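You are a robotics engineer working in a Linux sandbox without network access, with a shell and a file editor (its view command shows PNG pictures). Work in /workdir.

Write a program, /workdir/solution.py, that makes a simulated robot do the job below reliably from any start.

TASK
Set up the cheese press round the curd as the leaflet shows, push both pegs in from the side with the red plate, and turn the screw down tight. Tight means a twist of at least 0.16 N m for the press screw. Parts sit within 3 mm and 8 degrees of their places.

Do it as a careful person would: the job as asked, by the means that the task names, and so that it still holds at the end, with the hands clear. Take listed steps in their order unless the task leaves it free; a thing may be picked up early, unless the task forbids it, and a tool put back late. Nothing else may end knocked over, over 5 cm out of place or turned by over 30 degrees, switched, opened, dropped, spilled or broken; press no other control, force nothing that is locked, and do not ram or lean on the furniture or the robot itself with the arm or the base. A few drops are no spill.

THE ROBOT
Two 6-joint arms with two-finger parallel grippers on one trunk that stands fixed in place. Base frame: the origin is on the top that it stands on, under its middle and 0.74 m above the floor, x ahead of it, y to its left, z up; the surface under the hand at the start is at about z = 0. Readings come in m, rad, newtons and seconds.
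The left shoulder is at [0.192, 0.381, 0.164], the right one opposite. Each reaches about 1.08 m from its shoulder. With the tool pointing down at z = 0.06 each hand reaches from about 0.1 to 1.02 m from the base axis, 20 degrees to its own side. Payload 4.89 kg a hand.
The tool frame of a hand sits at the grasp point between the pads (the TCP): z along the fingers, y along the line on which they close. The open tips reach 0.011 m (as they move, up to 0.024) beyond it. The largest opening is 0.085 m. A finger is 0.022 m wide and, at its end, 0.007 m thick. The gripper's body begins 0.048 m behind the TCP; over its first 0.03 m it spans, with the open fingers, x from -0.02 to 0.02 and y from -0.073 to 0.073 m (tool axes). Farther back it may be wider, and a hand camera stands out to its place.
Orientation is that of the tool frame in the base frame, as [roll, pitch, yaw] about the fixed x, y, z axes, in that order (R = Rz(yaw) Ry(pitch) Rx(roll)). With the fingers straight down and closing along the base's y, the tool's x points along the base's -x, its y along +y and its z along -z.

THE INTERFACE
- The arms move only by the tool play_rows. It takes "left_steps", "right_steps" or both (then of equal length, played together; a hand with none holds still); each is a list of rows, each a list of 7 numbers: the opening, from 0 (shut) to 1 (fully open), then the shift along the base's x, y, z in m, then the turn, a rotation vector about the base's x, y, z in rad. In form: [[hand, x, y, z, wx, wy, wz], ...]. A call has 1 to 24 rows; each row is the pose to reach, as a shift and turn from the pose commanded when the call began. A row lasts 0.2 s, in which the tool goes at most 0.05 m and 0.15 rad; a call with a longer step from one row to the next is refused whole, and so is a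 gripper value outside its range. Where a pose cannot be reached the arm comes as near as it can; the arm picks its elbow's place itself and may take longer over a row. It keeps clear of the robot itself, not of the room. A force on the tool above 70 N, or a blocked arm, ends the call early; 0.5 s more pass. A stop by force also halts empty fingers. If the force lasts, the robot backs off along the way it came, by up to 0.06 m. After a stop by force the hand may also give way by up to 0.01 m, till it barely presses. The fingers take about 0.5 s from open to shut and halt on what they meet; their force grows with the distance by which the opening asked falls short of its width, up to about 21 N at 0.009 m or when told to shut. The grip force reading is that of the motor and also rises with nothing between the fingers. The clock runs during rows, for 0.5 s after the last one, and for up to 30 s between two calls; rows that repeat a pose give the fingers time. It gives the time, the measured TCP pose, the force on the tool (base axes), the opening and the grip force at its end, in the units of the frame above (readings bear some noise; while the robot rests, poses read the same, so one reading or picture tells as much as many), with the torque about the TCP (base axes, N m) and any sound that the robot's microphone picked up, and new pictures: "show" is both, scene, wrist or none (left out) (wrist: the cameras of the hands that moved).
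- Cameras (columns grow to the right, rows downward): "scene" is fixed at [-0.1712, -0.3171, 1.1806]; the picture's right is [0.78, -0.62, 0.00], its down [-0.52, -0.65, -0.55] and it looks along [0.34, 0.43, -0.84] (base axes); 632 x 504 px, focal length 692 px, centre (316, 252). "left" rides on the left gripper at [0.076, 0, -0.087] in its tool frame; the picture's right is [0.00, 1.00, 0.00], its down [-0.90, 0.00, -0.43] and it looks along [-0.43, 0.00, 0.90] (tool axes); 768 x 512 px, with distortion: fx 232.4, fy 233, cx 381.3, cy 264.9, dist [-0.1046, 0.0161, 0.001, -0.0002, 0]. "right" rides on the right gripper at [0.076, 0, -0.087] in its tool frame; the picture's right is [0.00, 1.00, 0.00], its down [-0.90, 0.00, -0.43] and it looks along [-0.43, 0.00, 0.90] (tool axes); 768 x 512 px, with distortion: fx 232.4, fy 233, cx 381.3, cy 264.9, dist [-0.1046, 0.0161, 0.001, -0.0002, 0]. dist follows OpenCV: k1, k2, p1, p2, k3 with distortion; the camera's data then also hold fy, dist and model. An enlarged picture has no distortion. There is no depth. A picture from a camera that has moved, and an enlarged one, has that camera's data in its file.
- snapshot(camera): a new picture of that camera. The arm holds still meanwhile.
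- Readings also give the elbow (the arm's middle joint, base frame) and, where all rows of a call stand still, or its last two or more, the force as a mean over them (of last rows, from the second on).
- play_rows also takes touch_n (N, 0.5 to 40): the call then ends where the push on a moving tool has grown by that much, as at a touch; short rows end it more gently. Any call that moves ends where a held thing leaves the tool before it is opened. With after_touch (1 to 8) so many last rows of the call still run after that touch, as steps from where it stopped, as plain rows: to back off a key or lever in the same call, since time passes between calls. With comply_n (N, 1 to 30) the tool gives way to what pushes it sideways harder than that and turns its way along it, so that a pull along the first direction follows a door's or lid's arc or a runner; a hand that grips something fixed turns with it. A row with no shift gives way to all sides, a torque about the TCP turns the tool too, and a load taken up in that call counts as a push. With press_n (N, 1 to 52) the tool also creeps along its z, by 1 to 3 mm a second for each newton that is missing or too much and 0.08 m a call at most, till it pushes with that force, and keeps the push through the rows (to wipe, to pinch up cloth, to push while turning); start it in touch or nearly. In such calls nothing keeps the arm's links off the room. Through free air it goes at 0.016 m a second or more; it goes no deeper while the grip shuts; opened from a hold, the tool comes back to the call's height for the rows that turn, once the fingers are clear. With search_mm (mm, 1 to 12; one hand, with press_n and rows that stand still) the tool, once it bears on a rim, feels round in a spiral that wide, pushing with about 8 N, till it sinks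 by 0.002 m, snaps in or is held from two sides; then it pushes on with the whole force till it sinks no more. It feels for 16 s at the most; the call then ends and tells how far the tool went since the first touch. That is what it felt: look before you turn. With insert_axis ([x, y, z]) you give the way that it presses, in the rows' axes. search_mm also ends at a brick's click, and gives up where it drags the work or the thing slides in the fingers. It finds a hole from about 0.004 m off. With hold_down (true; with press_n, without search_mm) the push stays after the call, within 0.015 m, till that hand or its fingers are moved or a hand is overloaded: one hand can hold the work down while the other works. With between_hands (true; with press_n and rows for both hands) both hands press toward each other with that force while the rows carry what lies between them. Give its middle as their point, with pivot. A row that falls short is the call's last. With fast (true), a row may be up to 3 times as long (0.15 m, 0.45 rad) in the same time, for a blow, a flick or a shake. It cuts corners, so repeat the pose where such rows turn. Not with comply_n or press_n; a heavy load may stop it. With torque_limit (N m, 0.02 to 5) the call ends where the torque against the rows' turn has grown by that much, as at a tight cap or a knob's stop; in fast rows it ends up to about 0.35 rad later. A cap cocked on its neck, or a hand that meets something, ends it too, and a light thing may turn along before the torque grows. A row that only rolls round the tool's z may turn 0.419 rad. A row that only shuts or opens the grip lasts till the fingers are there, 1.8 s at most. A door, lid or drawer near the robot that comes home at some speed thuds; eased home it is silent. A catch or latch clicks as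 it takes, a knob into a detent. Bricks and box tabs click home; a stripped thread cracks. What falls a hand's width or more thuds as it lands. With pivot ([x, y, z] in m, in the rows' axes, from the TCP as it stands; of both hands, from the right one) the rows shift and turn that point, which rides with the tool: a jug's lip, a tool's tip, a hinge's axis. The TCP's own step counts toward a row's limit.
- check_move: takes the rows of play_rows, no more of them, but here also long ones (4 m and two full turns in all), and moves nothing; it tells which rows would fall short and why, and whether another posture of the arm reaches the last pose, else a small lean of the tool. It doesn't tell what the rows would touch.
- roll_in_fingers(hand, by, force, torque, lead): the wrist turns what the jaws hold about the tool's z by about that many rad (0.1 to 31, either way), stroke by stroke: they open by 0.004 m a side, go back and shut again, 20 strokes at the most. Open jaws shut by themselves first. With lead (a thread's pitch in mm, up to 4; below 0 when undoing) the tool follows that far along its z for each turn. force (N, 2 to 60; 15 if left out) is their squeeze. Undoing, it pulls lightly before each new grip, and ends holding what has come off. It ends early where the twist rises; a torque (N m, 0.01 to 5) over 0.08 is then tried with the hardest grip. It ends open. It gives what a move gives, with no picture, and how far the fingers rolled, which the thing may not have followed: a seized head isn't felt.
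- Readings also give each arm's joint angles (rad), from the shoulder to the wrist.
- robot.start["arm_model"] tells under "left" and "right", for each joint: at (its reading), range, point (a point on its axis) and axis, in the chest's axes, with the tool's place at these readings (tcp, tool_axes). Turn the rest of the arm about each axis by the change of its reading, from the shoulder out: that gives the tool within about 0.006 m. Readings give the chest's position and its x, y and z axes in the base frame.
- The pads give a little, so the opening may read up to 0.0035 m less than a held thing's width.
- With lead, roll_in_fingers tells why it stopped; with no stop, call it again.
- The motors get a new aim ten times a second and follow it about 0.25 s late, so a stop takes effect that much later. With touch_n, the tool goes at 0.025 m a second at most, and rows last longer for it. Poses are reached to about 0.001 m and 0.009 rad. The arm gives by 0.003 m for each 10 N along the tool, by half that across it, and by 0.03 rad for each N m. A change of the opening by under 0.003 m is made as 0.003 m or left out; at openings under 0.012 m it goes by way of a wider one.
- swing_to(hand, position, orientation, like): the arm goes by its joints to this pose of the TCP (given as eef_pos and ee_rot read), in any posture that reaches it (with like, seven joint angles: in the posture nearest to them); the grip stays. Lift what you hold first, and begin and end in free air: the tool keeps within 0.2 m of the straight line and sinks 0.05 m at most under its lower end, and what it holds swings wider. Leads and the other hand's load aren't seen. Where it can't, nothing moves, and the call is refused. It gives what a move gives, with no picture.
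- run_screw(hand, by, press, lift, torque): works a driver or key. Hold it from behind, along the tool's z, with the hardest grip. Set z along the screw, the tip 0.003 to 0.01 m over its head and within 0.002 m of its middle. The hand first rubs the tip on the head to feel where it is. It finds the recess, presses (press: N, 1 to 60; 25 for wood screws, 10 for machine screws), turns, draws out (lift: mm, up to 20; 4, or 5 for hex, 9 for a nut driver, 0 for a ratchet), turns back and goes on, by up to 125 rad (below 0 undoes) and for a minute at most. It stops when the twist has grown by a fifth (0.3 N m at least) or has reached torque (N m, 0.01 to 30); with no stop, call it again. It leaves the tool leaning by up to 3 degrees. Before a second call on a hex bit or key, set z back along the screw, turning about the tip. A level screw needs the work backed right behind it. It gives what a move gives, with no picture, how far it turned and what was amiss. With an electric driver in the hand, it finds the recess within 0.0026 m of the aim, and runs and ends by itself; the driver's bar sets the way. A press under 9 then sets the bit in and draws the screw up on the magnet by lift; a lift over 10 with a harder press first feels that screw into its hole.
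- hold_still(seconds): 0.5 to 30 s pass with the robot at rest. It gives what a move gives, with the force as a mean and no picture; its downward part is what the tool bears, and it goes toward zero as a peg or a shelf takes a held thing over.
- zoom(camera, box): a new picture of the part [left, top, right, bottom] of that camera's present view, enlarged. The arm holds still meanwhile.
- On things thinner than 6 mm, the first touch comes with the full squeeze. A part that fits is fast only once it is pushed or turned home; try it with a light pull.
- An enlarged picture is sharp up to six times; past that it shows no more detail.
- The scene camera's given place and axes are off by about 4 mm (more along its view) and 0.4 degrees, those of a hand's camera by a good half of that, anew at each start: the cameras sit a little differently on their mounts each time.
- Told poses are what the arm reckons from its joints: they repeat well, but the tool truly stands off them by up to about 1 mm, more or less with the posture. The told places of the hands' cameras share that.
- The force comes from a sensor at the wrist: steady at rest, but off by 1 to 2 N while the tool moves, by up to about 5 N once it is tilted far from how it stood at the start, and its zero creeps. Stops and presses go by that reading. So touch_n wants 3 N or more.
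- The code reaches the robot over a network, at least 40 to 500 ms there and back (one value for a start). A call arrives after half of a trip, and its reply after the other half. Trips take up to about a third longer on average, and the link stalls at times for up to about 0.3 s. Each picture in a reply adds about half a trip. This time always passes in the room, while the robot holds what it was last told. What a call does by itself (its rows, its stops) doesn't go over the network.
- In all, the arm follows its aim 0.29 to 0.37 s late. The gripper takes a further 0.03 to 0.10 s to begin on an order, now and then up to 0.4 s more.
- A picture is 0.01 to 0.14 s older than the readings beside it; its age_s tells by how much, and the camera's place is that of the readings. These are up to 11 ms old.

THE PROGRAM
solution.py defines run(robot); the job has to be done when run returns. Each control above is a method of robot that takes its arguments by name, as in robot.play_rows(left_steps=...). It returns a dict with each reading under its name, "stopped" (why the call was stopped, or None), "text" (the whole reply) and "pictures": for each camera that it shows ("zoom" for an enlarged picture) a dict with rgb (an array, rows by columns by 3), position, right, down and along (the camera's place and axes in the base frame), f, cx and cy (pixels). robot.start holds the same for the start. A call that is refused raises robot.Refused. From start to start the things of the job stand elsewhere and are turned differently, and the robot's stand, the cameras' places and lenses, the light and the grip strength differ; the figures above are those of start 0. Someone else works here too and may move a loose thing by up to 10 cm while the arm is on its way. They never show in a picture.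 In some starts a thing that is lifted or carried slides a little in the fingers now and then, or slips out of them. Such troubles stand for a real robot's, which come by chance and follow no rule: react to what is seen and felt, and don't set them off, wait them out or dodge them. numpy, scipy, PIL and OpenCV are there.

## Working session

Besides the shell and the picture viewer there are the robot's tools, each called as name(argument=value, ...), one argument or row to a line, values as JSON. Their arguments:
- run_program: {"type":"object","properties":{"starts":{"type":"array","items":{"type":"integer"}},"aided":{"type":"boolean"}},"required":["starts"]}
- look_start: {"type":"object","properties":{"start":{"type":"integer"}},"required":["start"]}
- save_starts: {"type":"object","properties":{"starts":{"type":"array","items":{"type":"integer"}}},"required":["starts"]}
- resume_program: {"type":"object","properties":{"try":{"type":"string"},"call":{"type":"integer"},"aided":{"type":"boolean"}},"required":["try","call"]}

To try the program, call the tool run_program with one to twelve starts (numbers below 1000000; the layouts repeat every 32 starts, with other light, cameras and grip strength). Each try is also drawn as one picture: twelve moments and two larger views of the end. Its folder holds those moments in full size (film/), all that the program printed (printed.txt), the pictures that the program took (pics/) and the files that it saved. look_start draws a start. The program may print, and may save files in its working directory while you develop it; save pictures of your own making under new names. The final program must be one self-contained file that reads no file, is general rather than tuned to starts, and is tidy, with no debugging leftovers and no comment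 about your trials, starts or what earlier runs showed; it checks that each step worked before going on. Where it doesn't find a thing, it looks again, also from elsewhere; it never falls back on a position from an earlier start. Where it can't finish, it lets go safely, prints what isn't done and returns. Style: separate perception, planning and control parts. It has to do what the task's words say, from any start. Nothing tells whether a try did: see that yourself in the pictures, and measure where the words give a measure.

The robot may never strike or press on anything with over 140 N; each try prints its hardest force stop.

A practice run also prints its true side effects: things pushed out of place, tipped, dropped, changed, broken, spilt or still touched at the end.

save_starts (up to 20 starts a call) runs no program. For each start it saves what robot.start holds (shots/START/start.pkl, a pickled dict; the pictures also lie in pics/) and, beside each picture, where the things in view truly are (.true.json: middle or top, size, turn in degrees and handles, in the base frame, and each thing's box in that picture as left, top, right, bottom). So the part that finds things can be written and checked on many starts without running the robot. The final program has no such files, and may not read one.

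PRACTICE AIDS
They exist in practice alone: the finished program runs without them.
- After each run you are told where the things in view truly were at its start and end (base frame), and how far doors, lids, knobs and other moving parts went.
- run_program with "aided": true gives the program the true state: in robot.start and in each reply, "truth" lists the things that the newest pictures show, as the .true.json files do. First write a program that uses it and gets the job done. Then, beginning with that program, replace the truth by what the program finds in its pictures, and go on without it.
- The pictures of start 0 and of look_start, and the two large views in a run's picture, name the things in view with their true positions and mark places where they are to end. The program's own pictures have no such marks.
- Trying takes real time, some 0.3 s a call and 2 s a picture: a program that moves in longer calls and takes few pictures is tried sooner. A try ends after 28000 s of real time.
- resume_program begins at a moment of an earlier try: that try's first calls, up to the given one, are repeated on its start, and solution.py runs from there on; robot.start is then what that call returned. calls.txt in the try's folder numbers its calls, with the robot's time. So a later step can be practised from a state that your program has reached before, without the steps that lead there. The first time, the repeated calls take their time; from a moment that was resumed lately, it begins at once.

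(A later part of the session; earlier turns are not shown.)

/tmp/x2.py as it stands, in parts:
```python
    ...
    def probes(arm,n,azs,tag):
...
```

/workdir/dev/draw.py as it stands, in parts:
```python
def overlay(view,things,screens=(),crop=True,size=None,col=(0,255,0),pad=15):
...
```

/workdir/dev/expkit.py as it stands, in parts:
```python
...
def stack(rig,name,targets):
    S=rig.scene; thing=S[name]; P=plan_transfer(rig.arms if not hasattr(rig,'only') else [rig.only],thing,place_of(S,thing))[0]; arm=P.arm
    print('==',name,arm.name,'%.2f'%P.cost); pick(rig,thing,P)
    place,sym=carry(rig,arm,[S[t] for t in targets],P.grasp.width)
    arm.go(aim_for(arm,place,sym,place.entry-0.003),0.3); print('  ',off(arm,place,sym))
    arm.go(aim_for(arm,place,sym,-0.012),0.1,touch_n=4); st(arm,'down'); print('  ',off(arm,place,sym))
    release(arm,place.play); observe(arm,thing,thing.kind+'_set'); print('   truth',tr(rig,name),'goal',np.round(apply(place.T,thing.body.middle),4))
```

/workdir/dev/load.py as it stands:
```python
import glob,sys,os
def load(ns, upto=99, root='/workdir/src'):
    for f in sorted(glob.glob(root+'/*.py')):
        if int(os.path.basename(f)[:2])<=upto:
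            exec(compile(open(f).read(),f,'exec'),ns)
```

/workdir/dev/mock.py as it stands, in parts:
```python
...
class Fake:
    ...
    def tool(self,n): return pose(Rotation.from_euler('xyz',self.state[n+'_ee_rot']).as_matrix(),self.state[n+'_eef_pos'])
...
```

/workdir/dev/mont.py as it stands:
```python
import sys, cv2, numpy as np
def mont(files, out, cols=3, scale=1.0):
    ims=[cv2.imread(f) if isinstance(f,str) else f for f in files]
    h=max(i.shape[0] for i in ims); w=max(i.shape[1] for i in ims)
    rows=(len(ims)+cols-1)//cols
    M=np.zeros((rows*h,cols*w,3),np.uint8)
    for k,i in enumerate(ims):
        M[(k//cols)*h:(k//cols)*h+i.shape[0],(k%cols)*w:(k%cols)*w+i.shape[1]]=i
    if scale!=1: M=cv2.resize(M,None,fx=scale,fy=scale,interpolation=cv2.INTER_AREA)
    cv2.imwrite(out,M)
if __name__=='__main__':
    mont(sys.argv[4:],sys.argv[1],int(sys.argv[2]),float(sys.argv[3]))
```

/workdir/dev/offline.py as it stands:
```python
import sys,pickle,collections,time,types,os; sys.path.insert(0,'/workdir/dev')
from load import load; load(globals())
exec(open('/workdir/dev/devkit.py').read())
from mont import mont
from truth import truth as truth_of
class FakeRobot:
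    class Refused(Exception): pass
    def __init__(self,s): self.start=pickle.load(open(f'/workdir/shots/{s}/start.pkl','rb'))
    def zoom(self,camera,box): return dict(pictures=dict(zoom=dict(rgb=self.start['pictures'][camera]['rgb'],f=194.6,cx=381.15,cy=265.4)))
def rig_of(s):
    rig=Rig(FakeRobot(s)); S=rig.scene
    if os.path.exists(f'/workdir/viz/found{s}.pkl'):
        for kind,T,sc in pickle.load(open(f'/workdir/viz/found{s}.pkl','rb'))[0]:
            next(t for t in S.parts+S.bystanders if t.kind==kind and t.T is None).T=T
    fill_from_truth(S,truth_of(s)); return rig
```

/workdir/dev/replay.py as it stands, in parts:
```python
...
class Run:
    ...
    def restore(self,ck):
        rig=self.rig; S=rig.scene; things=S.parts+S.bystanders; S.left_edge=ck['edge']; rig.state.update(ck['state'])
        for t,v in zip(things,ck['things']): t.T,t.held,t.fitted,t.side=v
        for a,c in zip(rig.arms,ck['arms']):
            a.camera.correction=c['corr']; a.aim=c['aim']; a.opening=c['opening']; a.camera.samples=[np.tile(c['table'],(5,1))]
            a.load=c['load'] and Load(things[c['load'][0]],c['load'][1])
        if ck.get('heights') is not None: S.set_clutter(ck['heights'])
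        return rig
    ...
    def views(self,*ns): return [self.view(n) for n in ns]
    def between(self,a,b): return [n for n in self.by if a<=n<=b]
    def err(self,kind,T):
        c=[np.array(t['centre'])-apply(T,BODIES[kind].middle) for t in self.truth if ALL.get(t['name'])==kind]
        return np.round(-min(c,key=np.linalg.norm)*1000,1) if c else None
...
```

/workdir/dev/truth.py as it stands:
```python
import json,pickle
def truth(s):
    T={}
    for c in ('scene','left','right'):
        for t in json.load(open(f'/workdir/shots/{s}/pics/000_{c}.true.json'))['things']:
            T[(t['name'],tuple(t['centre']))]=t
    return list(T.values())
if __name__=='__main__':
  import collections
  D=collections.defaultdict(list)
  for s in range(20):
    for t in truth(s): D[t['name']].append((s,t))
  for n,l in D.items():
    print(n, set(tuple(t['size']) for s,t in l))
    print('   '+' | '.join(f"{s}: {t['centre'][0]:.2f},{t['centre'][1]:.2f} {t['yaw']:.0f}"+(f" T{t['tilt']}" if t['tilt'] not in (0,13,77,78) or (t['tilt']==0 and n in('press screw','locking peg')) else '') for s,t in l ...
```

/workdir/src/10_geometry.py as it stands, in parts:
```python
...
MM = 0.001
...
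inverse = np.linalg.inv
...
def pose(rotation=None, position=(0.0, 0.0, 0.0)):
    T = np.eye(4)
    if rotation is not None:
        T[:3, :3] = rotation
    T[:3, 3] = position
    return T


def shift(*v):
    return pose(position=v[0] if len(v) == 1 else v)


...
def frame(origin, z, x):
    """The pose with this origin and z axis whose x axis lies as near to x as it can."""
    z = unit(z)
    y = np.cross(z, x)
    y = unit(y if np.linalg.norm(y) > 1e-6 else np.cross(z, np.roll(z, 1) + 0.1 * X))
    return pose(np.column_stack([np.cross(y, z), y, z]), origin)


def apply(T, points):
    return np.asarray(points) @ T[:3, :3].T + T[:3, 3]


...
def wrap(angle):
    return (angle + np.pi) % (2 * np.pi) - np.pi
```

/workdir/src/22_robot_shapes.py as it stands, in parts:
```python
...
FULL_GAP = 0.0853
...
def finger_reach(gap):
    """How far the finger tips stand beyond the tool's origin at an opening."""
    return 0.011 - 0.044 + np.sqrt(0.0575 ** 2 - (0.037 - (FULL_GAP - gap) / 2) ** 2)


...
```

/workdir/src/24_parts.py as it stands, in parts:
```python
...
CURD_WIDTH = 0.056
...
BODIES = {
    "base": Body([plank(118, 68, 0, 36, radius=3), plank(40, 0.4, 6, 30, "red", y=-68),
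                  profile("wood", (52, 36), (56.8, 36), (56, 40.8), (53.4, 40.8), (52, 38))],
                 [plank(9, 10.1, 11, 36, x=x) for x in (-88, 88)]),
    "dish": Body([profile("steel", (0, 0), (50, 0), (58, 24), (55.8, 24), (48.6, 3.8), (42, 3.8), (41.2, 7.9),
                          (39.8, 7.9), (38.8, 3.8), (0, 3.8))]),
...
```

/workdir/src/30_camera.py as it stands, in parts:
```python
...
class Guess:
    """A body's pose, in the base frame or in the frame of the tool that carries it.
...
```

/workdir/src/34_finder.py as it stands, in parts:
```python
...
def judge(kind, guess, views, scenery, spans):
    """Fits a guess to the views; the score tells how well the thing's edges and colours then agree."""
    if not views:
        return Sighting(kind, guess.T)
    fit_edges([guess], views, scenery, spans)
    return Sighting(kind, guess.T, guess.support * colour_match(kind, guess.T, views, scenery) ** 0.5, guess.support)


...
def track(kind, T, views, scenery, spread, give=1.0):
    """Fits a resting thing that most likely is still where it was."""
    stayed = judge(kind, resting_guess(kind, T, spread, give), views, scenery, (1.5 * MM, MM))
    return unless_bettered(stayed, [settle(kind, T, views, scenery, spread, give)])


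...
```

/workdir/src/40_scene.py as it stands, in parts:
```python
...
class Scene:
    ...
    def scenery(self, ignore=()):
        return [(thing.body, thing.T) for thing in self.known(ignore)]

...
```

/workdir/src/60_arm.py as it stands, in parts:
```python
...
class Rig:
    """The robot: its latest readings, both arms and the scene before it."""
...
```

```bash
cd /workdir; ls -t dev | head -20; ls runs/033_start5 | head; cat dev/clear_fit.py | head -60; ls /tmp/*.py /tmp/*.pkl 2>/dev/null
```

```text
rest_test.py
stock.py
mock.py
spy.py
shape.py
clear_fit.py
probes.py
sum.sh
replay.py
screwfit.py
ed.py
plan_test.py
why.py
surv.py
devkit.py
offline.py
t3.py
t4.py
t.py
t2.py
calls.txt
film
film.png
log.txt
pics
printed.txt
probes.pkl
solution.py
exec(open('/workdir/dev/offline.py').read())
P=pickle.load(open('/workdir/runs/031_start0/probes.pkl','rb')); rig=Rig(FakeRobot(0)); arms={a.name:a for a in rig.arms}
R=arms['right']; L=arms['left']
def segdist(a0,a1,b0,b1):
    # vectorised segment-segment distance by alternating projections
    u=a1-a0; v=b1-b0; w=a0-b0
    a=(u*u).sum(-1)+1e-12; b=(u*v).sum(-1); c=(v*v).sum(-1)+1e-12; d=(u*w).sum(-1); e=(v*w).sum(-1)
    s=np.clip((b*e-c*d)/np.maximum(a*c-b*b,1e-12),0,1); t=np.clip((b*s+e)/c,0,1); s=np.clip((b*t-d)/a,0,1)
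    return np.linalg.norm(w+s[...,None]*u-t[...,None]*v,axis=-1)
def men(k,q):
    c=k.chain(q); side,link,el,wr,kn=(c[n] for n in ('side','link','elbow','wrist','knuckle')); tz=c['tool'][:,:3,2]; B=k.base+0*side
    up=unit(el-B); fo=unit(wr-el)
    return dict(col=(B-0.1*Z,B+0.02*Z,0.06),sh=(B+0.038*side,B+0.158*side,0.06),up=(B+0.138*side,B+0.138*side+0.4*up,0.05),
      el=(el+0.027*side,el+0.147*side,0.055),fo=(el+0.007*side+0.01*fo,el+0.007*side+0.39*fo,0.038),w1=(wr-0.013*side,wr+0.127*side,0.04),
      w2=(kn-0.11*link,kn+0.01*link,0.04),w3=(kn-0.02*tz,kn+0.06*tz,0.04)),c['tool']
if __name__=='__main__':
  for tag in ('own','other'):
    S=[p for p in P if p[0]==tag and p[3]!='ok' and (tag=='own')==('body' in p[3])]
    q=np.array([p[2] for p in S]); oq=np.array([p[4] for p in S]); gap=np.array([p[5] for p in S])
    A,T=men(R.kinematics,q); B=men(L.kinematics,oq)[0] if tag=='other' else {k:A[k] for k in ('col','sh','up')}
    D={}
    for i in (('fo','w1','w2','w3') if tag=='own' else A):
        for j in B:
            if i=='fo' and j=='up' and tag=='own': continue
            D[i,j]=segdist(*A[i][:2],*B[j][:2])-A[i][2]-B[j][2]
    for j in B:
        d={k:[] for k in ('pad','link','body','cam')}
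        for n in range(len(S)):
            h=hand_spheres(round(gap[n]*1000)); c=apply(T[n],h[:,:3]); x=segdist(c,c,B[j][0][n],B[j][1][n])-h[:,3]-B[j][2]
            d['pad'].append(x[h[:,4]<2*MM].min()); d['link'].append(x[h[:,4]==3*MM].min()); d['body'].append(x[-6:-3].min()); d['cam'].append(x[-3:].min())
        for k in d: D[k,j]=np.array(d[k])
    keys=list(D); M=np.array([D[k] for k in keys]); w=M.argmin(0)
    print(tag)
    for i,k in enumerate(keys):
        if (w==i).sum(): print(k,(w==i).sum(),np.round(np.percentile(M[i,w==i]*1000,[0,10,50,90,100])),' all-min',np.round(np.percentile(M[i]*1000,[0,1,3])))
/tmp/a.py
/tmp/b.py
/tmp/c.py
/tmp/d.py
/tmp/e.py
/tmp/gb.pkl
/tmp/m.py
/tmp/r.py
/tmp/x.py
/tmp/x2.py
```

```bash
cd /workdir; cat dev/probes.py; cat dev/shape.py; cat runs/033_start5/solution.py | tail -45
```

```text
exec(open('/workdir/dev/offline.py').read())
import re
P=pickle.load(open('/workdir/runs/030_start0/probes.pkl','rb')); rig=Rig(FakeRobot(0)); arms={a.name:a for a in rig.arms}
data=[]
for name,qs,text,oq in P:
    m=re.search(r'\(row (\d+): ([^;]*); short by ([\d.]+) m and ([\d.]+)',text)
    if m: n=int(m[1])-1; data.append((name,qs[:n],qs[n],m[2],oq,float(m[3]),float(m[4])))
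    else: data.append((name,qs,None,'ok',oq,0,0))
print(Counter((d[0],d[3]) for d in data))
names=['shoulder','upper','elbow','fore','wr1','wr2','wr3']
def seg_pts(c,n=15): return c[0]+np.linspace(0,1,n)[:,None]*(c[1]-c[0])
def table(name,q,oq):
    a=arms[name]; own=a.capsules(q); oth=a.other.capsules(oq); S=rig.scene.stand
    def d(c1,c2): return (c2.depth(c1.start+np.linspace(0,1,21)[:,None]*c1.span).min()-c1.thickness)
    nm=names+['body','links','pads','cam']; sn=['foot','bar','pole','Lcol','Ltop','Rcol','Rtop']
    body={(nm[i],sn[j]):d(own[i],S[j]) for i in range(3,11) for j in range(7)}
    self_={(nm[i],nm[j]):d(own[i],own[j]) for i in range(4,11) for j in range(0,2)}
    other={(nm[i],nm[j]):d(own[i],oth[j]) for i in range(11) for j in range(11)}
    return body,self_,other
if __name__=='__main__':
  for reason in set(d[3] for d in data):
    if 'joint' in reason or reason=='ok': continue
    print('##',reason); by=collections.defaultdict(list)
    for name,good,bad,why,oq,sm,sr in data:
        if why==reason and len(good):
            t=table(name,good[-1],oq); u=table(name,bad,oq); i={'b':0,'o':2}.get(reason.split()[-2][0] if 'other' in reason else 'b' if 'body' in reason else 's',1)
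            g=t[i] if i else {**t[0],**t[1]}; b=u[i] if i else {**u[0],**u[1]}
            k=min(b,key=b.get); by[(name,)+k].append((round(g[k]*1000),round(b[k]*1000)))
    for k,v in sorted(by.items()): v=np.array(v); print(k,len(v),'last good',np.percentile(v[:,0],[0,50,100]),'first bad',np.percentile(v[:,1],[0,50,100]))
exec(open('/workdir/dev/replay.py').read())
NS=types.SimpleNamespace
def fitshape(mk,d,items,spans=(1.5*MM,MM,MM,0.7*MM),prior=1.0):
    """items: (view, Guess, scenery); shared shape parameters d (mm)"""
    keys=list(d)
    for span in spans:
        body=mk(NS(**d)); bs=[mk(NS(**{**d,k:d[k]+1e-4})) for k in keys]; rows=[]; ps=[]; N=len(items); sup=[]
        for i,(v,g,sc) in enumerate(items):
            g.body=body; fit_edges([g],[v],sc,(span,)); sup.append(g.support)
            pr=probe_edges(v,body,g.T,v.screens+sc,span)
            if pr is None: continue
            eye=apply(inverse(g.T),v.eye); cols=[]
            for b in bs:
                Q=apply(g.T,b.outline(eye).point); Q=Q[cKDTree(Q).query(pr.point)[1]]
                dp=(Q-pr.point)/1e-4; dp[np.linalg.norm(dp,axis=1)>0.004]=0; cols.append(np.sum(dp*pr.slope,1))
            J=np.zeros((len(pr.point),6*N+len(keys))); J[:,6*i:6*i+6]=twist_slopes(pr,g.pivot); J[:,6*N:]=np.array(cols).T; rows.append(J); ps.append(pr)
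        J=np.vstack(rows); pr=join(ps); doubt=np.concatenate([g.doubt for _,g,_ in items]+[[prior]*len(keys)]); step=np.zeros(len(doubt))
        moved=np.concatenate([g.moved for _,g,_ in items]+[[0]*len(keys)])
        for width in np.geomspace(0.6*span,0.2*span,10):
            sg=np.maximum(width*pr.scale,0.9); sh=pr.strength*np.exp(-0.5*((pr.offsets-(J@step)[:,None])/sg[:,None])**2); tot=sh.sum(1)
            tg=(sh*pr.offsets).sum(1)/(tot+1e-12); w=pr.weight*tot/(tot+0.15)/(sg**2+2)
            H=(J.T*w)@J+np.diag(doubt**-2); step=np.linalg.solve(H,J.T@(w*tg)-moved*doubt**-2)
        for i,(v,g,sc) in enumerate(items): g.move(step[6*i:6*i+6])
        for k,s in zip(keys,step[6*N:]): d[k]+=s
        print(' '.join(f'{k}={d[k]:.2f}' for k in keys),'sup %.3f'%np.mean(sup))
    print('sd',np.round(np.sqrt(np.diag(np.linalg.inv(H)))[6*N:],2))
    def job_of(rig):
        SPY['rig'] = rig; job = _Job(rig)
        if RESUME: restore(rig, ck); job.doubtful, job.tight, job.explored = ck['doubtful'], ck['tight'], True
        return job
    G['Job'] = job_of
    _run(r); log('END')


import re
def _probe_run(job):
    rig=job.rig; robot=rig.robot; L,R=rig.arms; rng=np.random.default_rng(1); out=[]
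    def goto(a,*p): return a.travel(a.kinematics.forward(a.kinematics.from_polar(np.array([p]))[0]))
    def first_bad(arm,Ts,opening):
        rows=[[opening,*(T[:3,3]-arm.aim[:3,3]),*rotvec_between(arm.aim,T)] for T in Ts]
        text=robot.check_move(**{arm.name+'_steps':np.array(rows).tolist()})['text']
        m=re.search(r'\(row (\d+): ([^;]*); short by ([\d.]+) m and ([\d.]+)',text)
        return (int(m[1])-1,m[2],float(m[3]),text) if m else (None,'ok',0,text)
    col=R.kinematics.base*[1,1,0]
    def probes(arm,n,azs,tag):
        for i in range(n):
            az=rng.uniform(*azs); d=np.array([np.cos(az),np.sin(az),0]); z=rng.uniform(0.005,0.03) if i%3 else rng.uniform(0.03,0.1)
            tilt=rng.uniform(0,0.9)*(i%4>0); ta=az+np.pi+rng.normal(0,0.7); ap=np.sin(tilt)*np.array([np.cos(ta),np.sin(ta),0])-np.cos(tilt)*Z
            yaw=rng.uniform(-np.pi,np.pi); F=frame((0,0,0),ap,[np.cos(yaw),np.sin(yaw),0])
            at=lambda r: shift(col+r*d+z*Z)@F
            q=arm.kinematics.solve(at(0.24))
            if np.isnan(q).any() or abs(q[5]-arm.joints[5])>2.6: continue
            k=arm.kinematics; lead=list(k.chain(arm.joints+np.linspace(0,1,7)[1:,None]*(q-arm.joints))['tool'])
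            op=[0.2,0.4,1.0][i%3 if i%2 else 0]
            try:
                rs=np.linspace(0.23,0.06,18); b,why,sm,text=first_bad(arm,lead+[at(r) for r in rs],op)
                if b is None or b<7: out.append((tag,None,why,b)); continue
                rs=np.linspace(rs[b-7],rs[b-6]-0.006,17); b,why,sm,text=first_bad(arm,lead+[at(r) for r in rs],op)
                if b and b>6: out.append((tag,at(rs[b-7]),why,sm,op,arm.other.joints))
            except robot.Refused as e: print('refused',e)
    R.park(R.kinematics.from_polar(np.array([[-2.15,0.33,0.42,0,0,0]]))[0])
    L.grip(0.03)
    T=shift(0.13,-0.2,0.2)@L.kinematics.forward(L.kinematics.from_polar(np.array([[1.4,0.5,0.42,0,0,0]]))[0])@np.eye(4); T[:3,3]=(0.15,-0.2,0.15)
    print(L.travel(T),L.joints)
    probes(L,450,(0.5,1.7),'left')
    pickle.dump(out,open('probes.pkl','wb'))
    L.park(); R.grip(0.03); print(goto(R,-0.3,0.3,0.3,0,0,0))
    probes(R,450,(-1.2,1.2),'right')
    pickle.dump(out,open('probes.pkl','wb')); print(Counter((o[0],o[1] is None,o[2]) for o in out))
Job.carry_out=_probe_run
Job.leave=lambda job: None
```

```bash
cd /workdir; cat > /tmp/a.py <<'E'
exec(open('/workdir/dev/offline.py').read())
P=pickle.load(open('/workdir/runs/033_start5/probes.pkl','rb')); rig=Rig(FakeRobot(0)); L,R=rig.arms
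print(Counter((o[0],o[1] is None,o[2]) for o in P))
col=R.kinematics.base*[1,1,0]
rows=[]
for o in P:
    if o[1] is None or 'body' not in o[2]: continue
    T=o[1]; d=T[:3,3]-col; az=np.arctan2(d[1],d[0]); tilt=np.arccos(min(1,-T[2,2]))
    if tilt<1e-3 and o[0]=='left':
        yaw=wrap(np.arctan2(T[1,0],T[0,0])-az-np.pi)
        rows.append((np.degrees(yaw),np.hypot(*d[:2])*1000,d[2]*1000,np.degrees(az),o[4]))
for r in sorted(rows): print(*[f'{x:7.1f}' for x in r])
E
python /tmp/a.py
```

```text
Counter({('right', False, "the arm would meet the robot's body"): 258, ('left', False, "the arm would meet the robot's body"): 196, ('left', False, 'the arm would meet the other arm'): 107, ('left', True, "the arm would meet the robot's body"): 29, ('right', True, 'joint 6 at its end (1 is at the shoulder)'): 7, ('right', True, "the arm would meet the robot's body"): 5})
 -141.8   137.0    15.8    73.5     0.2
 -136.3   134.1    48.5    57.3     0.2
 -134.7   144.0    11.1    73.9     0.2
 -130.3   141.0    26.3    72.6     0.2
 -123.3   159.9     6.8    92.1     0.2
 -122.9   146.1    27.1    60.4     0.2
 -117.1   149.0    14.7    67.2     0.2
 -113.4   164.2     6.7    38.7     0.2
 -112.3   159.0     5.7    64.2     0.2
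 -111.6   163.2     6.8    34.8     0.2
 -109.8   157.9    25.5    95.6     0.2
 -106.6   157.1    30.5    47.4     0.2
 -104.2   156.2    20.8    34.9     0.2
  -95.1   164.1    13.9    52.8     0.2
  -93.9   155.0    12.0    80.1     0.2
  -93.0   158.2    21.0    38.1     0.2
  -87.0   164.0     5.9    69.9     0.2
  -80.8   156.0    28.0    64.7     0.2
  -70.3   149.9    17.6    89.6     0.2
  -63.5   156.1    29.7    59.9     0.2
  -60.7   154.1    26.7    53.9     0.2
  -41.1   141.1    16.4    62.1     0.2
   61.8   152.9    28.3    89.3     0.2
   68.6   161.9     8.5    88.5     0.2
   78.3   155.9    25.3    93.5     0.2
   80.8   154.9    27.0    94.1     0.2
   86.7   159.9     6.1    84.9     0.2
   94.5   167.1     6.4    44.8     0.2
   98.9   163.1    18.5    52.8     0.2
  105.5   149.2    34.2    35.7     0.2
  105.7   160.0    23.5    63.5     0.2
  106.0   160.2    13.7    41.9     0.2
  112.0   156.0    27.5    67.4     0.2
  115.6   142.0    52.7    73.5     0.2
  116.4   161.0     9.9    71.6     0.2
  123.5   159.0     9.2    70.7     0.2
  124.3   146.1    18.9    45.9     0.2
  125.6   156.0    12.4    71.2     0.2
  126.1   133.1    59.1    58.8     0.2
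  132.4   143.1    29.4    55.3     0.2
  133.2   138.2     6.2    38.9     0.2
  133.6   148.0    19.3    66.8     0.2
  134.1   147.9    12.8    81.8     0.2
```

```bash
cd /workdir; cat > /tmp/a.py <<'E'
exec(open('/workdir/dev/offline.py').read())
from scipy.optimize import least_squares
P=pickle.load(open('/workdir/runs/033_start5/probes.pkl','rb')); rig=Rig(FakeRobot(0)); L,R=rig.arms
col=R.kinematics.base*[1,1,0]
D=[o for o in P if o[1] is not None and 'body' in o[2]]
T=np.array([shift(-col)@o[1] for o in D]); op=np.array([o[4] for o in D]); left=np.array([o[0]=='left' for o in D])
print(len(D),left.sum(),Counter(op))
def model(p,K,M,sel):
    h=p[:4*K].reshape(K,4); c=p[4*K:].reshape(M,2)
    S=np.vstack([h,h*[1,-1,1,1]])
    C=np.einsum('nij,sj->nsi',T[sel,:3,:3],S[:,:3])+T[sel,None,:3,3]
    r=np.hypot(C[...,0],C[...,1])
    d=np.hypot(r[...,None],C[...,2,None]-c[:,0])-c[:,1]-S[None,:,3,None]
    return d.reshape(len(C),-1)
rng=np.random.default_rng(0)
for name,sel in (('left',left),('left.2',left&(op==0.2))):
  for K,M in ((2,2),(3,2),(4,3)):
    best=None
    for it in range(25):
        p=np.concatenate([np.column_stack([rng.normal(0,0.02,K),rng.uniform(0,0.06,K),rng.uniform(-0.12,0,K),rng.uniform(0.02,0.05,K)]).ravel(),np.column_stack([np.linspace(0.02,0.16,M),[0.07]*M]).ravel()])
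        r=least_squares(lambda p: model(p,K,M,sel).min(1)*1000,p,loss='soft_l1',f_scale=1.5,x_scale=0.01,max_nfev=80)
        if best is None or r.cost<best.cost: best=r
    print(name,sel.sum(),K,M,'res',np.round(np.percentile(best.fun,[0,5,25,75,95,100]),1)); print(np.round(best.x[:4*K].reshape(K,4)*1000),np.round(best.x[4*K:]*1000))
E
time python /tmp/a.py
```

```text
454 196 Counter({np.float64(0.2): 276, np.float64(0.4): 90, np.float64(1.0): 88})
left 196 2 2 res [-25.1  -6.9  -3.    2.9   6.1  12.1]
[[ 1.0000e+00  3.7000e+01 -6.4000e+01  2.9161e+04]
 [ 0.0000e+00  1.2000e+01  9.0000e+00  2.9152e+04]] [-1.16382e+05  8.72280e+04  5.90000e+01 -2.90370e+04]
left 196 3 2 res [-22.7  -6.8  -2.9   2.4   6.3  10.5]
[[-1.00000e+00  4.20000e+01 -7.50000e+01  4.57424e+05]
 [ 5.69520e+04  4.60980e+04  2.05510e+04 -3.16260e+04]
 [ 2.00000e+00  1.10000e+01 -6.00000e+00  4.57426e+05]] [-2.939718e+06  2.482303e+06  6.900000e+01 -4.573030e+05]
left 196 4 3 res [-27.2  -9.2  -3.    2.    5.1 107.2]
[[  14.   10. -171.   96.]
 [  -1.   30.  -21.   15.]
 [  -8.   54.  -65.   13.]
 [   1.   12.   17.   14.]] [ 17.  71.  53.  98. 210.  41.]
left.2 122 2 2 res [-21.7  -8.3  -3.9   2.    6.5  56.2]
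[[  1.  10.  -3.  59.]
 [  0.  38. -83.  67.]] [-131.  126.   61.   64.]
left.2 122 3 2 res [-24.3  -6.4  -2.5   2.    5.3   8. ]
[[  -1.    9.    6.  111.]
 [   3.   35.  -65.  118.]
 [  -9.   31. -116.   17.]] [-4304.  4196.    61.     7.]
left.2 122 4 3 res [-23.8  -7.4  -2.7   2.    5.   62.4]
[[ -14.   57.   10.   -9.]
 [ -13.   60. -140.   47.]
 [  -0.    7.    6.   28.]
 [   3.   35.  -69.   37.]] [ 21.  67.  59.  90. 151.  47.]
real	0m23.419s
user	0m22.507s
sys	0m0.127s
```

```bash
cd /workdir; cat > /tmp/a.py <<'E'
exec(open('/workdir/dev/offline.py').read())
from scipy.optimize import least_squares
P=pickle.load(open('/workdir/runs/033_start5/probes.pkl','rb')); rig=Rig(FakeRobot(0)); L,R=rig.arms
col=R.kinematics.base*[1,1,0]
D=[o for o in P if o[1] is not None and 'body' in o[2]]
T=np.array([shift(-col)@o[1] for o in D]); op=np.array([o[4] for o in D]); left=np.array([o[0]=='left' for o in D])
gap=op*FULL_GAP; tip=finger_reach(gap)
def model(p,K,M,sel):
    h=p[:5*K].reshape(K,5); c=p[5*K:].reshape(M,4)
    S=h[None,:,:3]+h[None,:,4,None]*30*np.stack([0*gap,gap/2,tip-0.02],-1)[sel,None]
    S=np.concatenate([S,S*[1,-1,1]],1); rr=np.tile(h[:,3],2)
    C=np.einsum('nij,nsj->nsi',T[sel,:3,:3],S)+T[sel,None,:3,3]
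    d=np.linalg.norm(C[:,:,None]-c[:,:3],axis=-1)-c[:,3]-rr[None,:,None]
    return d.reshape(len(C),-1)
rng=np.random.default_rng(0)
sel=left
for K,M in ((2,2),(3,3),(3,5)):
    best=None
    for it in range(14):
        p=np.concatenate([np.column_stack([rng.normal(0,0.003,K),np.linspace(0.005,0.04,K),np.linspace(0.005,-0.07,K),np.linspace(0.015,0.03,K),np.linspace(1,0.3,K)/30]).ravel(),np.column_stack([rng.normal(0.01,0.02,M),rng.normal(0.01,0.02,M),rng.uniform(0.02,0.13,M),[0.08]*M]).ravel()]); p0=p.copy()
        r=least_squares(lambda p: np.concatenate([model(p,K,M,sel).min(1)*1000,(p-p0)*40]),p,loss='soft_l1',f_scale=1.5,x_scale=0.01,max_nfev=80)
        if best is None or r.cost<best.cost: best=r
    print(sel.sum(),K,M,'res',np.round(np.percentile(best.fun[:sel.sum()],[0,5,25,75,95,100]),1)); print(np.round(best.x[:5*K].reshape(K,5)*1000),np.round(best.x[5*K:].reshape(M,4)*1000),sep='\n')
    print('right',np.round(np.percentile(model(best.x,K,M,~left).min(1)*1000,[0,5,25,50,75,95,100]),1))
E
time python /tmp/a.py
```

```text
196 2 2 res [-14.2  -4.2  -1.6   1.5   5.6 100.5]
[[ -0. -12.  16.  -3. -13.]
 [  2.  35. -56.  11.  -1.]]
[[ 33.  44.  53.  67.]
 [-23.  66.  53.  55.]]
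right [-14.5  -2.7  25.5  63.5  85.7 130.5 174. ]
196 3 3 res [-11.3  -3.3  -1.    1.1   3.2 107.2]
[[ -0.  14.  12.  -1.   7.]
 [  0.  37. -39.   3.  -3.]
 [  2.  35. -85.  22.   4.]]
[[ 35.  47.  54.  62.]
 [-29.  47.  58.  70.]
 [ 64. -36.  99.  64.]]
right [-28.7 -13.5  -0.6  16.7  50.9  76.8 105.3]
196 3 5 res [-11.3  -3.5  -1.    1.    3.  107. ]
[[  0.  14.  14.  -4.   7.]
 [  1.  35. -41.   3.  -1.]
 [  2.  38. -86.  18.  -0.]]
[[ 39.  52.  62.  57.]
 [ 37.   3.  60.  74.]
 [ 33.  45.  52.  66.]
 [ 19.  -0. 118.  79.]
 [-30.  47.  58.  74.]]
right [ -7.8  -1.9   9.2  36.6  66.1  89.1 106.1]
real	0m17.567s
user	0m15.668s
sys	0m0.100s
```

```bash
cd /workdir; cat > /tmp/a.py <<'E'
exec(open('/workdir/dev/replay.py').read())
R=Run('035_start6')
print(R.between(313,346),[R.by[n]['arm'][0] for n in R.between(313,346)])
vs=R.views(340,341); S=R.rig.scene; arm=R.arm
load=[(arm.load.thing.body,arm.tool@arm.load.T)]
T0=S.base.T
for dx in (-8,-6,-4,-2,0,2,4,6):
    T=T0@shift(dx*MM,0,0)
    s=track('base',T,vs,S.scenery([S.base])+load,0.003)
    print(dx,round(s.score,3),round(s.support,3),R.err('base',s.T))
ims=[overlay(v,[(S.base.body,T0)]) for v in vs]
mont(ims,'/tmp/m.png',2,1)
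E
python /tmp/a.py
```

```text
[317, 319, 321, 323, 328, 330, 332, 338, 340, 341, 343, 344] ['r', 'r', 'r', 'r', 'l', 'l', 'l', 'l', 'l', 'l', 'l', 'l']
-8 0.968 0.985 [-0.2  0.4  2.3]
-6 0.914 0.958 [-0.1  3.9  2.3]
-4 0.968 0.985 [-0.2  0.2  2.3]
-2 0.968 0.985 [-0.2 -0.   2.3]
0 0.97 0.985 [-0.2 -4.2  2.3]
2 0.965 0.985 [-0.2 -6.2  2.3]
4 0.967 0.985 [-0.3 -8.2  2.3]
6 0.966 0.985 [ -0.3 -10.2   2.3]
```

View /tmp/m.png

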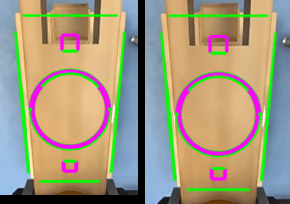

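```bash
cd /workdir; for d in runs/035_start* runs/034_start5 runs/032_start*; do echo "# $d"; grep -a "held curd\|seat curd\|== curd\|grip gap 5[01]" $d/log.txt | cut -c1-100 | awk '{$1="";$2="";$3="";print}' | head -9; done 2>&1 | head -120
```

```text
# runs/035_start10
   == curd curd left cost 2.23 g0.00 w56/74 tilt 0 side 0 at [0.527 0.32 0.019] park -1
   grip gap 51.6 f2.0
   held curd 0.66 d[ 1.2 0.3 -0.2] r[ -1. -15. -3.] e[-0.7 0.1 1.4]
   held curd 0.62 d[ 1.5 0.4 -0.2] r[ -2. -17. -2.] e[-0.3 1.5 1. ]
   held curd 0.60 d[ 1.5 0.4 -0.2] r[ -4. -26. -4.] e[-0.4 1.7 1.1]
   seat curd True [0.9 1.5 1.3]
# runs/035_start15
   == curd curd left cost 2.26 g0.00 w56/74 tilt 6 side 0 at [0.48 0.275 0.022] park -1
   grip gap 51.5 f1.9
   held curd 0.63 d[ 1. 1. 12.2] r[-50. -54. -9.] e[-1.9 0.5 1.2]
   held curd 0.61 d[ 1. 1. 12.2] r[-63. -44. -8.] e[-0.4 1.2 0.5]
   held curd 0.60 d[0.1 0.1 0. ] r[-7. 10. 0.] e[-0.5 1.2 0.5]
   held curd 0.64 d[ 1.1 1.2 12.2] r[-65. -75. -37.] e[-0.9 1.1 0.8]
   held curd 0.63 d[ 0. 0.2 -0. ] r[ -5. -24. -3.] e[-0.8 1.1 0.7]
   seat curd False [0.7 2. 1.7]
   seat curd False [0.8 2.4 2.9]
# runs/035_start17
   == curd curd left cost 2.37 g0.00 w56/74 tilt 0 side 0 at [0.553 0.235 0.017] park -1
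   grip gap 51.7 f2.0
   grip gap 50.0 f2.3
   held curd 0.65 d[ 1.6 -0.5 11.7] r[ -3. -14. 8.] e[-1.3 0.4 2.3]
   held curd 0.68 d[ 1.4 -0.4 12. ] r[-10. -21. 13.] e[-0.6 1.1 1.9]
   held curd 0.67 d[-0.1 0. 0.2] r[-4. -3. 2.] e[-0.6 1.1 2. ]
   held curd 0.69 d[ 1.6 -0.4 11.8] r[-11. -35. 12.] e[-0.9 1.4 2.3]
   held curd 0.69 d[ 0.1 0. -0.2] r[ -1. -11. 4.] e[-0.9 1.4 2.3]
   seat curd False [0.2 2.3 0.5]
# runs/035_start18
   == curd curd left cost 2.28 g0.00 w56/74 tilt 0 side 0 at [0.343 0.601 0.019] park -
   grip gap 51.1 f1.9
   held curd 0.74 d[ 1. 0.1 -0.4] r[ 0. -6. 0.] e[-0.6 -1.6 1.1]
   held curd 0.59 d[ 1. 0.1 -0.5] r[-2. 2. -3.] e[-1.4 0.6 1.1]
   held curd 0.58 d[ 1.1 0.1 -0.5] r[-2. -9. -3.] e[-1. 0.3 1. ]
   seat curd True [0.1 0.9 0.5]
# runs/035_start2
   == curd curd left cost 3.12 g0.70 w56/74 tilt 6 side 0 at [0.273 0.362 0.018] park -1
   held curd 0.76 d[ 0.4 -0.2 -0.4] r[ 3. 23. -10.] e[1.3 0.3 1.3]
   held curd 0.80 d[ 1.7 -0.2 2.1] r[ 3. 80. -4.] e[ 0.8 -2. 2. ]
   held curd 0.76 d[ 1.9 -0.2 2. ] r[ 3. 76. -2.] e[ 1.2 -2. 1.8]
   held curd 0.79 d[-0.1 -0. -0.1] r[ 1. 11. -1.] e[ 1.1 -1.8 1.8]
   seat curd True [0.3 1.2 0.9]
   grip gap 50.5 f21.9
   grip gap 50.5 f21.8
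   grip gap 50.5 f21.6
# runs/035_start4
   == curd curd left cost 2.96 g0.70 w56/74 tilt 6 side 0 at [0.245 0.264 0.018] park -1
   grip gap 51.5 f2.0
   held curd 0.66 d[ 0.2 -0.2 0.4] r[ -1. -14. 8.] e[-0. 0.1 -0.1]
   held curd 0.72 d[ 0.6 -0.3 0.1] r[ -2. -17. 11.] e[-0.6 0.8 0.8]
   held curd 0.73 d[ 0.5 -0.2 0.2] r[ -3. -19. 9.] e[-0.5 0.9 0.8]
   seat curd True [0.1 0.5 1.2]
   grip gap 51.8 f41.1
   grip gap 51.5 f41.1
   grip gap 51.5 f40.7
# runs/035_start6
   == curd curd left cost 2.28 g0.00 w56/74 tilt 0 side 0 at [0.386 0.435 0.018] park -
   grip gap 51.1 f2.5
   held curd 0.77 d[ 0.8 -0.5 0.1] r[-1. -6. 0.] e[-0.1 0.6 0.1]
   held curd 0.70 d[ 1.6 -0.5 2.6] r[-2. -1. -6.] e[0. 1.4 1. ]
   held curd 0.72 d[ 1.6 -0.5 2.7] r[ -4. -17. -3.] e[-0.4 1.6 0.7]
   held curd 0.73 d[-0.1 -0. 0.2] r[ -3. -23. -2.] e[-0.4 1.6 0.5]
   seat curd False [0.6 1.9 1.4]
   seat curd False [0.1 2.1 1.6]
   == curd curd right cost 4.11 g0.00 w56/74 tilt 0 side 0 at [0.339 0.013 0.063] park
# runs/035_start9
   == curd curd left cost 2.26 g0.00 w56/74 tilt 0 side 0 at [0.291 0.31 0.019] park -1
   grip gap 51.5 f1.9
   held curd 0.56 d[ 0.9 0.2 -0.2] r[ -0. -17. -4.] e[-0.9 0.7 0.4]
   held curd 0.55 d[ 1.3 0.3 -0.4] r[ -4. -15. -4.] e[-0.8 1.5 1. ]
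   held curd 0.55 d[ 1.4 0.3 -0.4] r[ -5. -23. -2.] e[-0. 1.6 1. ]
   seat curd True [0.6 1.1 1.3]
   grip gap 51.5 f30.6
   grip gap 51.5 f30.4
   grip gap 51.5 f30.6
# runs/034_start5
   == curd curd left cost 2.22 g0.00 w56/74 tilt 0 side 0 at [0.317 0.297 0.019] park -
   grip gap 51.6 f1.0
   held curd 0.66 d[ 1.4 0. -0.7] r[ 2. -16. 1.] e[-2.1 0.8 1.9]
   held curd 0.71 d[ 1.5 0.1 -0.9] r[ 1. -11. -2.] e[-1.3 1.5 1.1]
   held curd 0.68 d[ 1.5 0.1 -0.8] r[ 1. -18. -0.] e[-0.5 1.1 1.1]
   seat curd True [0.3 1. 1.5]
# runs/032_start0
   == curd curd left cost 1.42 g0.00 w56/74 tilt 0 side 0 at [0.516 0.611 0.019] park -1
   grip gap 51.9 f1.8
   held curd 0.85 d[ 0.5 -0.3 0.2] r[1. 2. 1.] e[ 0.6 -0.7 -0.1]
   held curd 0.85 d[ 0.6 -0.3 0.1] r[-1. 8. -2.] e[-0.3 -0.1 -0.3]
   held curd 0.83 d[ 0.8 -0.3 -0.1] r[-1. 8. -2.] e[-0.5 -0.9 -0.1]
   seat curd True [0.4 0.7 2.4]
   grip gap 50.8 f20.7
   grip gap 50.4 f20.9
   grip gap 50.4 f20.4
# runs/032_start1
   == curd curd left cost 1.49 g0.00 w56/74 tilt 0 side 0 at [0.31 0.347 0.018] park -1
   grip gap 51.7 f1.3
   held curd 0.71 d[ 0.1 -0.2 0.3] r[-2. -4. 10.] e[-0.6 -0. -0.5]
   held curd 0.71 d[ 0.6 -0.2 -0.2] r[-2. 4. 13.] e[-0.9 -0.4 1. ]
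   held curd 0.67 d[ 0.6 -0.2 -0.1] r[-2. -4. 13.] e[-0.7 0.9 -0.1]
   seat curd True [0.3 0.7 3.2]
   grip gap 50.2 f26.7
# runs/032_start14
   == curd curd left cost 1.50 g0.00 w56/74 tilt 0 side 0 at [0.551 0.586 0.018] park -1
   grip gap 51.1 f1.9
   held curd 0.68 d[ 1.1 0.7 -0.2] r[-1. 1. 8.] e[-0.5 -0. 0.2]
   held curd 0.59 d[1.4 0.7 1.5] r[-1. 15. 3.] e[-0.4 0.1 1. ]
   held curd 0.51 d[1.5 0.7 1.5] r[-2. 5. 1.] e[-1. 1. 0.9]
   seat curd True [0.5 0.8 0.8]
   grip gap 51.8 f34.8
# runs/032_start3
   == curd curd left cost 1.46 g0.00 w56/74 tilt 0 side 0 at [0.315 0.669 0.019] park -1
   grip gap 51.2 f2.2
   held curd 0.80 d[ 0.7 0.3 -0.2] r[ 0. -15. -1.] e[ 0.7 -0.2 -0.1]
   held curd 0.76 d[ 1. 0.4 -0.4] r[-1. 5. -6.] e[-0.9 -1. 1. ]
   held curd 0.74 d[ 1.2 0.4 -0.5] r[-2. -5. -6.] e[-0.3 -1.6 0.4]
   seat curd True [0.9 1.1 3.3]
# runs/032_start5
   == curd curd left cost 1.47 g0.00 w56/74 tilt 0 side 0 at [0.315 0.297 0.019] park -1
   grip gap 51.2 f1.4
   held curd 0.66 d[ 1.3 -0.1 -0.9] r[-1. -3. 1.] e[-1.7 0.2 1.8]
   held curd 0.71 d[ 1.4 -0.1 -1. ] r[-2. 0. -5.] e[-1.7 1.5 1.4]
   held curd 0.70 d[ 1.4 -0.1 -0.9] r[-2. -4. -2.] e[-1. 1.3 1.3]
```

```bash
cd /workdir; cat > /tmp/a.py <<'E'
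exec(open('/workdir/dev/replay.py').read())
def fit2(T,tool,gap,views,scenery,b,bz,extra=0):
    kind='curd'; pads = tool @ shift(0, 0, 0.01)
    doubt = np.array([2 * MM, 0.5 * MM, MM, 0.008, 0.04, 0.02])
    s=max((gap+extra)/CURD_WIDTH,0.8)
    F=pose(tool[:3,:3],apply(T,BODIES[kind].middle))
    squeeze = F @ np.diag([s**-b, s, s**-bz, 1]) @ inverse(F)
    si=judge(kind, Guess(BODIES[kind], squeeze @ T, doubt, pads), views, scenery, (4*MM,2*MM,MM))
    P=np.linalg.inv(squeeze)@si.T
    return si._replace(T=frame(P[:3, 3], P[:3, 2], P[:3, 0]))
print(inverse.__code__.co_names)
res=collections.defaultdict(list)
for name in ['035_start%d'%s for s in (2,4,6,9,10,15,17,18)]+['032_start0','032_start3','032_start14','032_start5']:
    R=Run(name); ns=[l['n'] for l in R.looks if any(a['load'] and a['load'][0]==3 for a in l['arms'])]
    pairs=[(a,b) for a,b in zip(ns,ns[1:]) if b==a+1][:2]
    for p in pairs:
        vs=R.views(*p); arm=R.arm; R.restore(R.by[p[1]])
        T=arm.tool@arm.load.T
        for b,bz,ex in ((0,0,0),(0.25,0.25,0),(0.5,0,0),(0.5,0.5,0),(0.35,0.35,0),(0.5,0.25,0)):
            s=fit2(T,arm.tool,arm.gap,vs,R.rig.scene.scenery(),b,bz,ex)
            res[b,bz,ex].append([s.support,*(R.err('curd',s.T)@arm.tool[:3,:3])])
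for k,v in res.items(): v=np.array(v); print(k,len(v),np.round(v.mean(0),2),np.round(v.std(0),2))
E
python /tmp/a.py; grep -n "def inverse" -A4 src/10_geometry.py
```

```text
Traceback (most recent call last):
  File "/tmp/a.py", line 11, in <module>
    print(inverse.__code__.co_names)
          ^^^^^^^^^^^^^^^^
AttributeError: 'numpy._ArrayFunctionDispatcher' object has no attribute '__code__'. Did you mean: '__call__'?
```

```bash
cd /workdir; sed -i '/co_names/d' /tmp/a.py; python /tmp/a.py
```

```text
(0, 0, 0) 24 [ 0.89  1.39 -0.04 -1.03] [0.04 0.43 0.33 0.66]
(0.25, 0.25, 0) 24 [ 0.78  1.25 -0.05 -0.37] [0.03 0.5  0.34 0.74]
(0.5, 0, 0) 24 [ 0.75  1.06 -0.05 -0.6 ] [0.04 0.5  0.34 1.4 ]
(0.5, 0.5, 0) 24 [ 0.74  1.2  -0.04 -0.03] [0.05 0.46 0.35 1.54]
(0.35, 0.35, 0) 24 [ 0.76  1.27 -0.05 -0.4 ] [0.03 0.52 0.34 1.42]
(0.5, 0.25, 0) 24 [ 0.74  1.11 -0.05 -0.33] [0.05 0.45 0.34 1.47]
```

```bash
cd /workdir; sed -i 's/for b,bz,ex in ((0,0,0).*/for b,bz,ex in ((0,0,0),(0,0,0.0006),(0,0,0.0012),(0,0,0.0018),(0,0,0.0024),(0.1,0.1,0.0012)):/' /tmp/a.py; python /tmp/a.py
```

```text
(0, 0, 0) 24 [ 0.89  1.39 -0.04 -1.03] [0.04 0.43 0.33 0.66]
(0, 0, 0.0006) 24 [ 0.93  0.78 -0.05 -0.41] [0.01 0.4  0.34 0.58]
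(0, 0, 0.0012) 24 [ 0.94  0.29 -0.05  0.15] [0.01 0.38 0.33 0.52]
(0, 0, 0.0018) 24 [ 0.93 -0.09 -0.06  0.65] [0.01 0.37 0.34 0.47]
(0, 0, 0.0024) 24 [ 0.88 -0.33  0.01  1.03] [0.04 0.37 0.32 0.42]
(0.1, 0.1, 0.0012) 24 [ 0.94  0.09 -0.04  0.51] [0.01 0.37 0.32 0.52]
```

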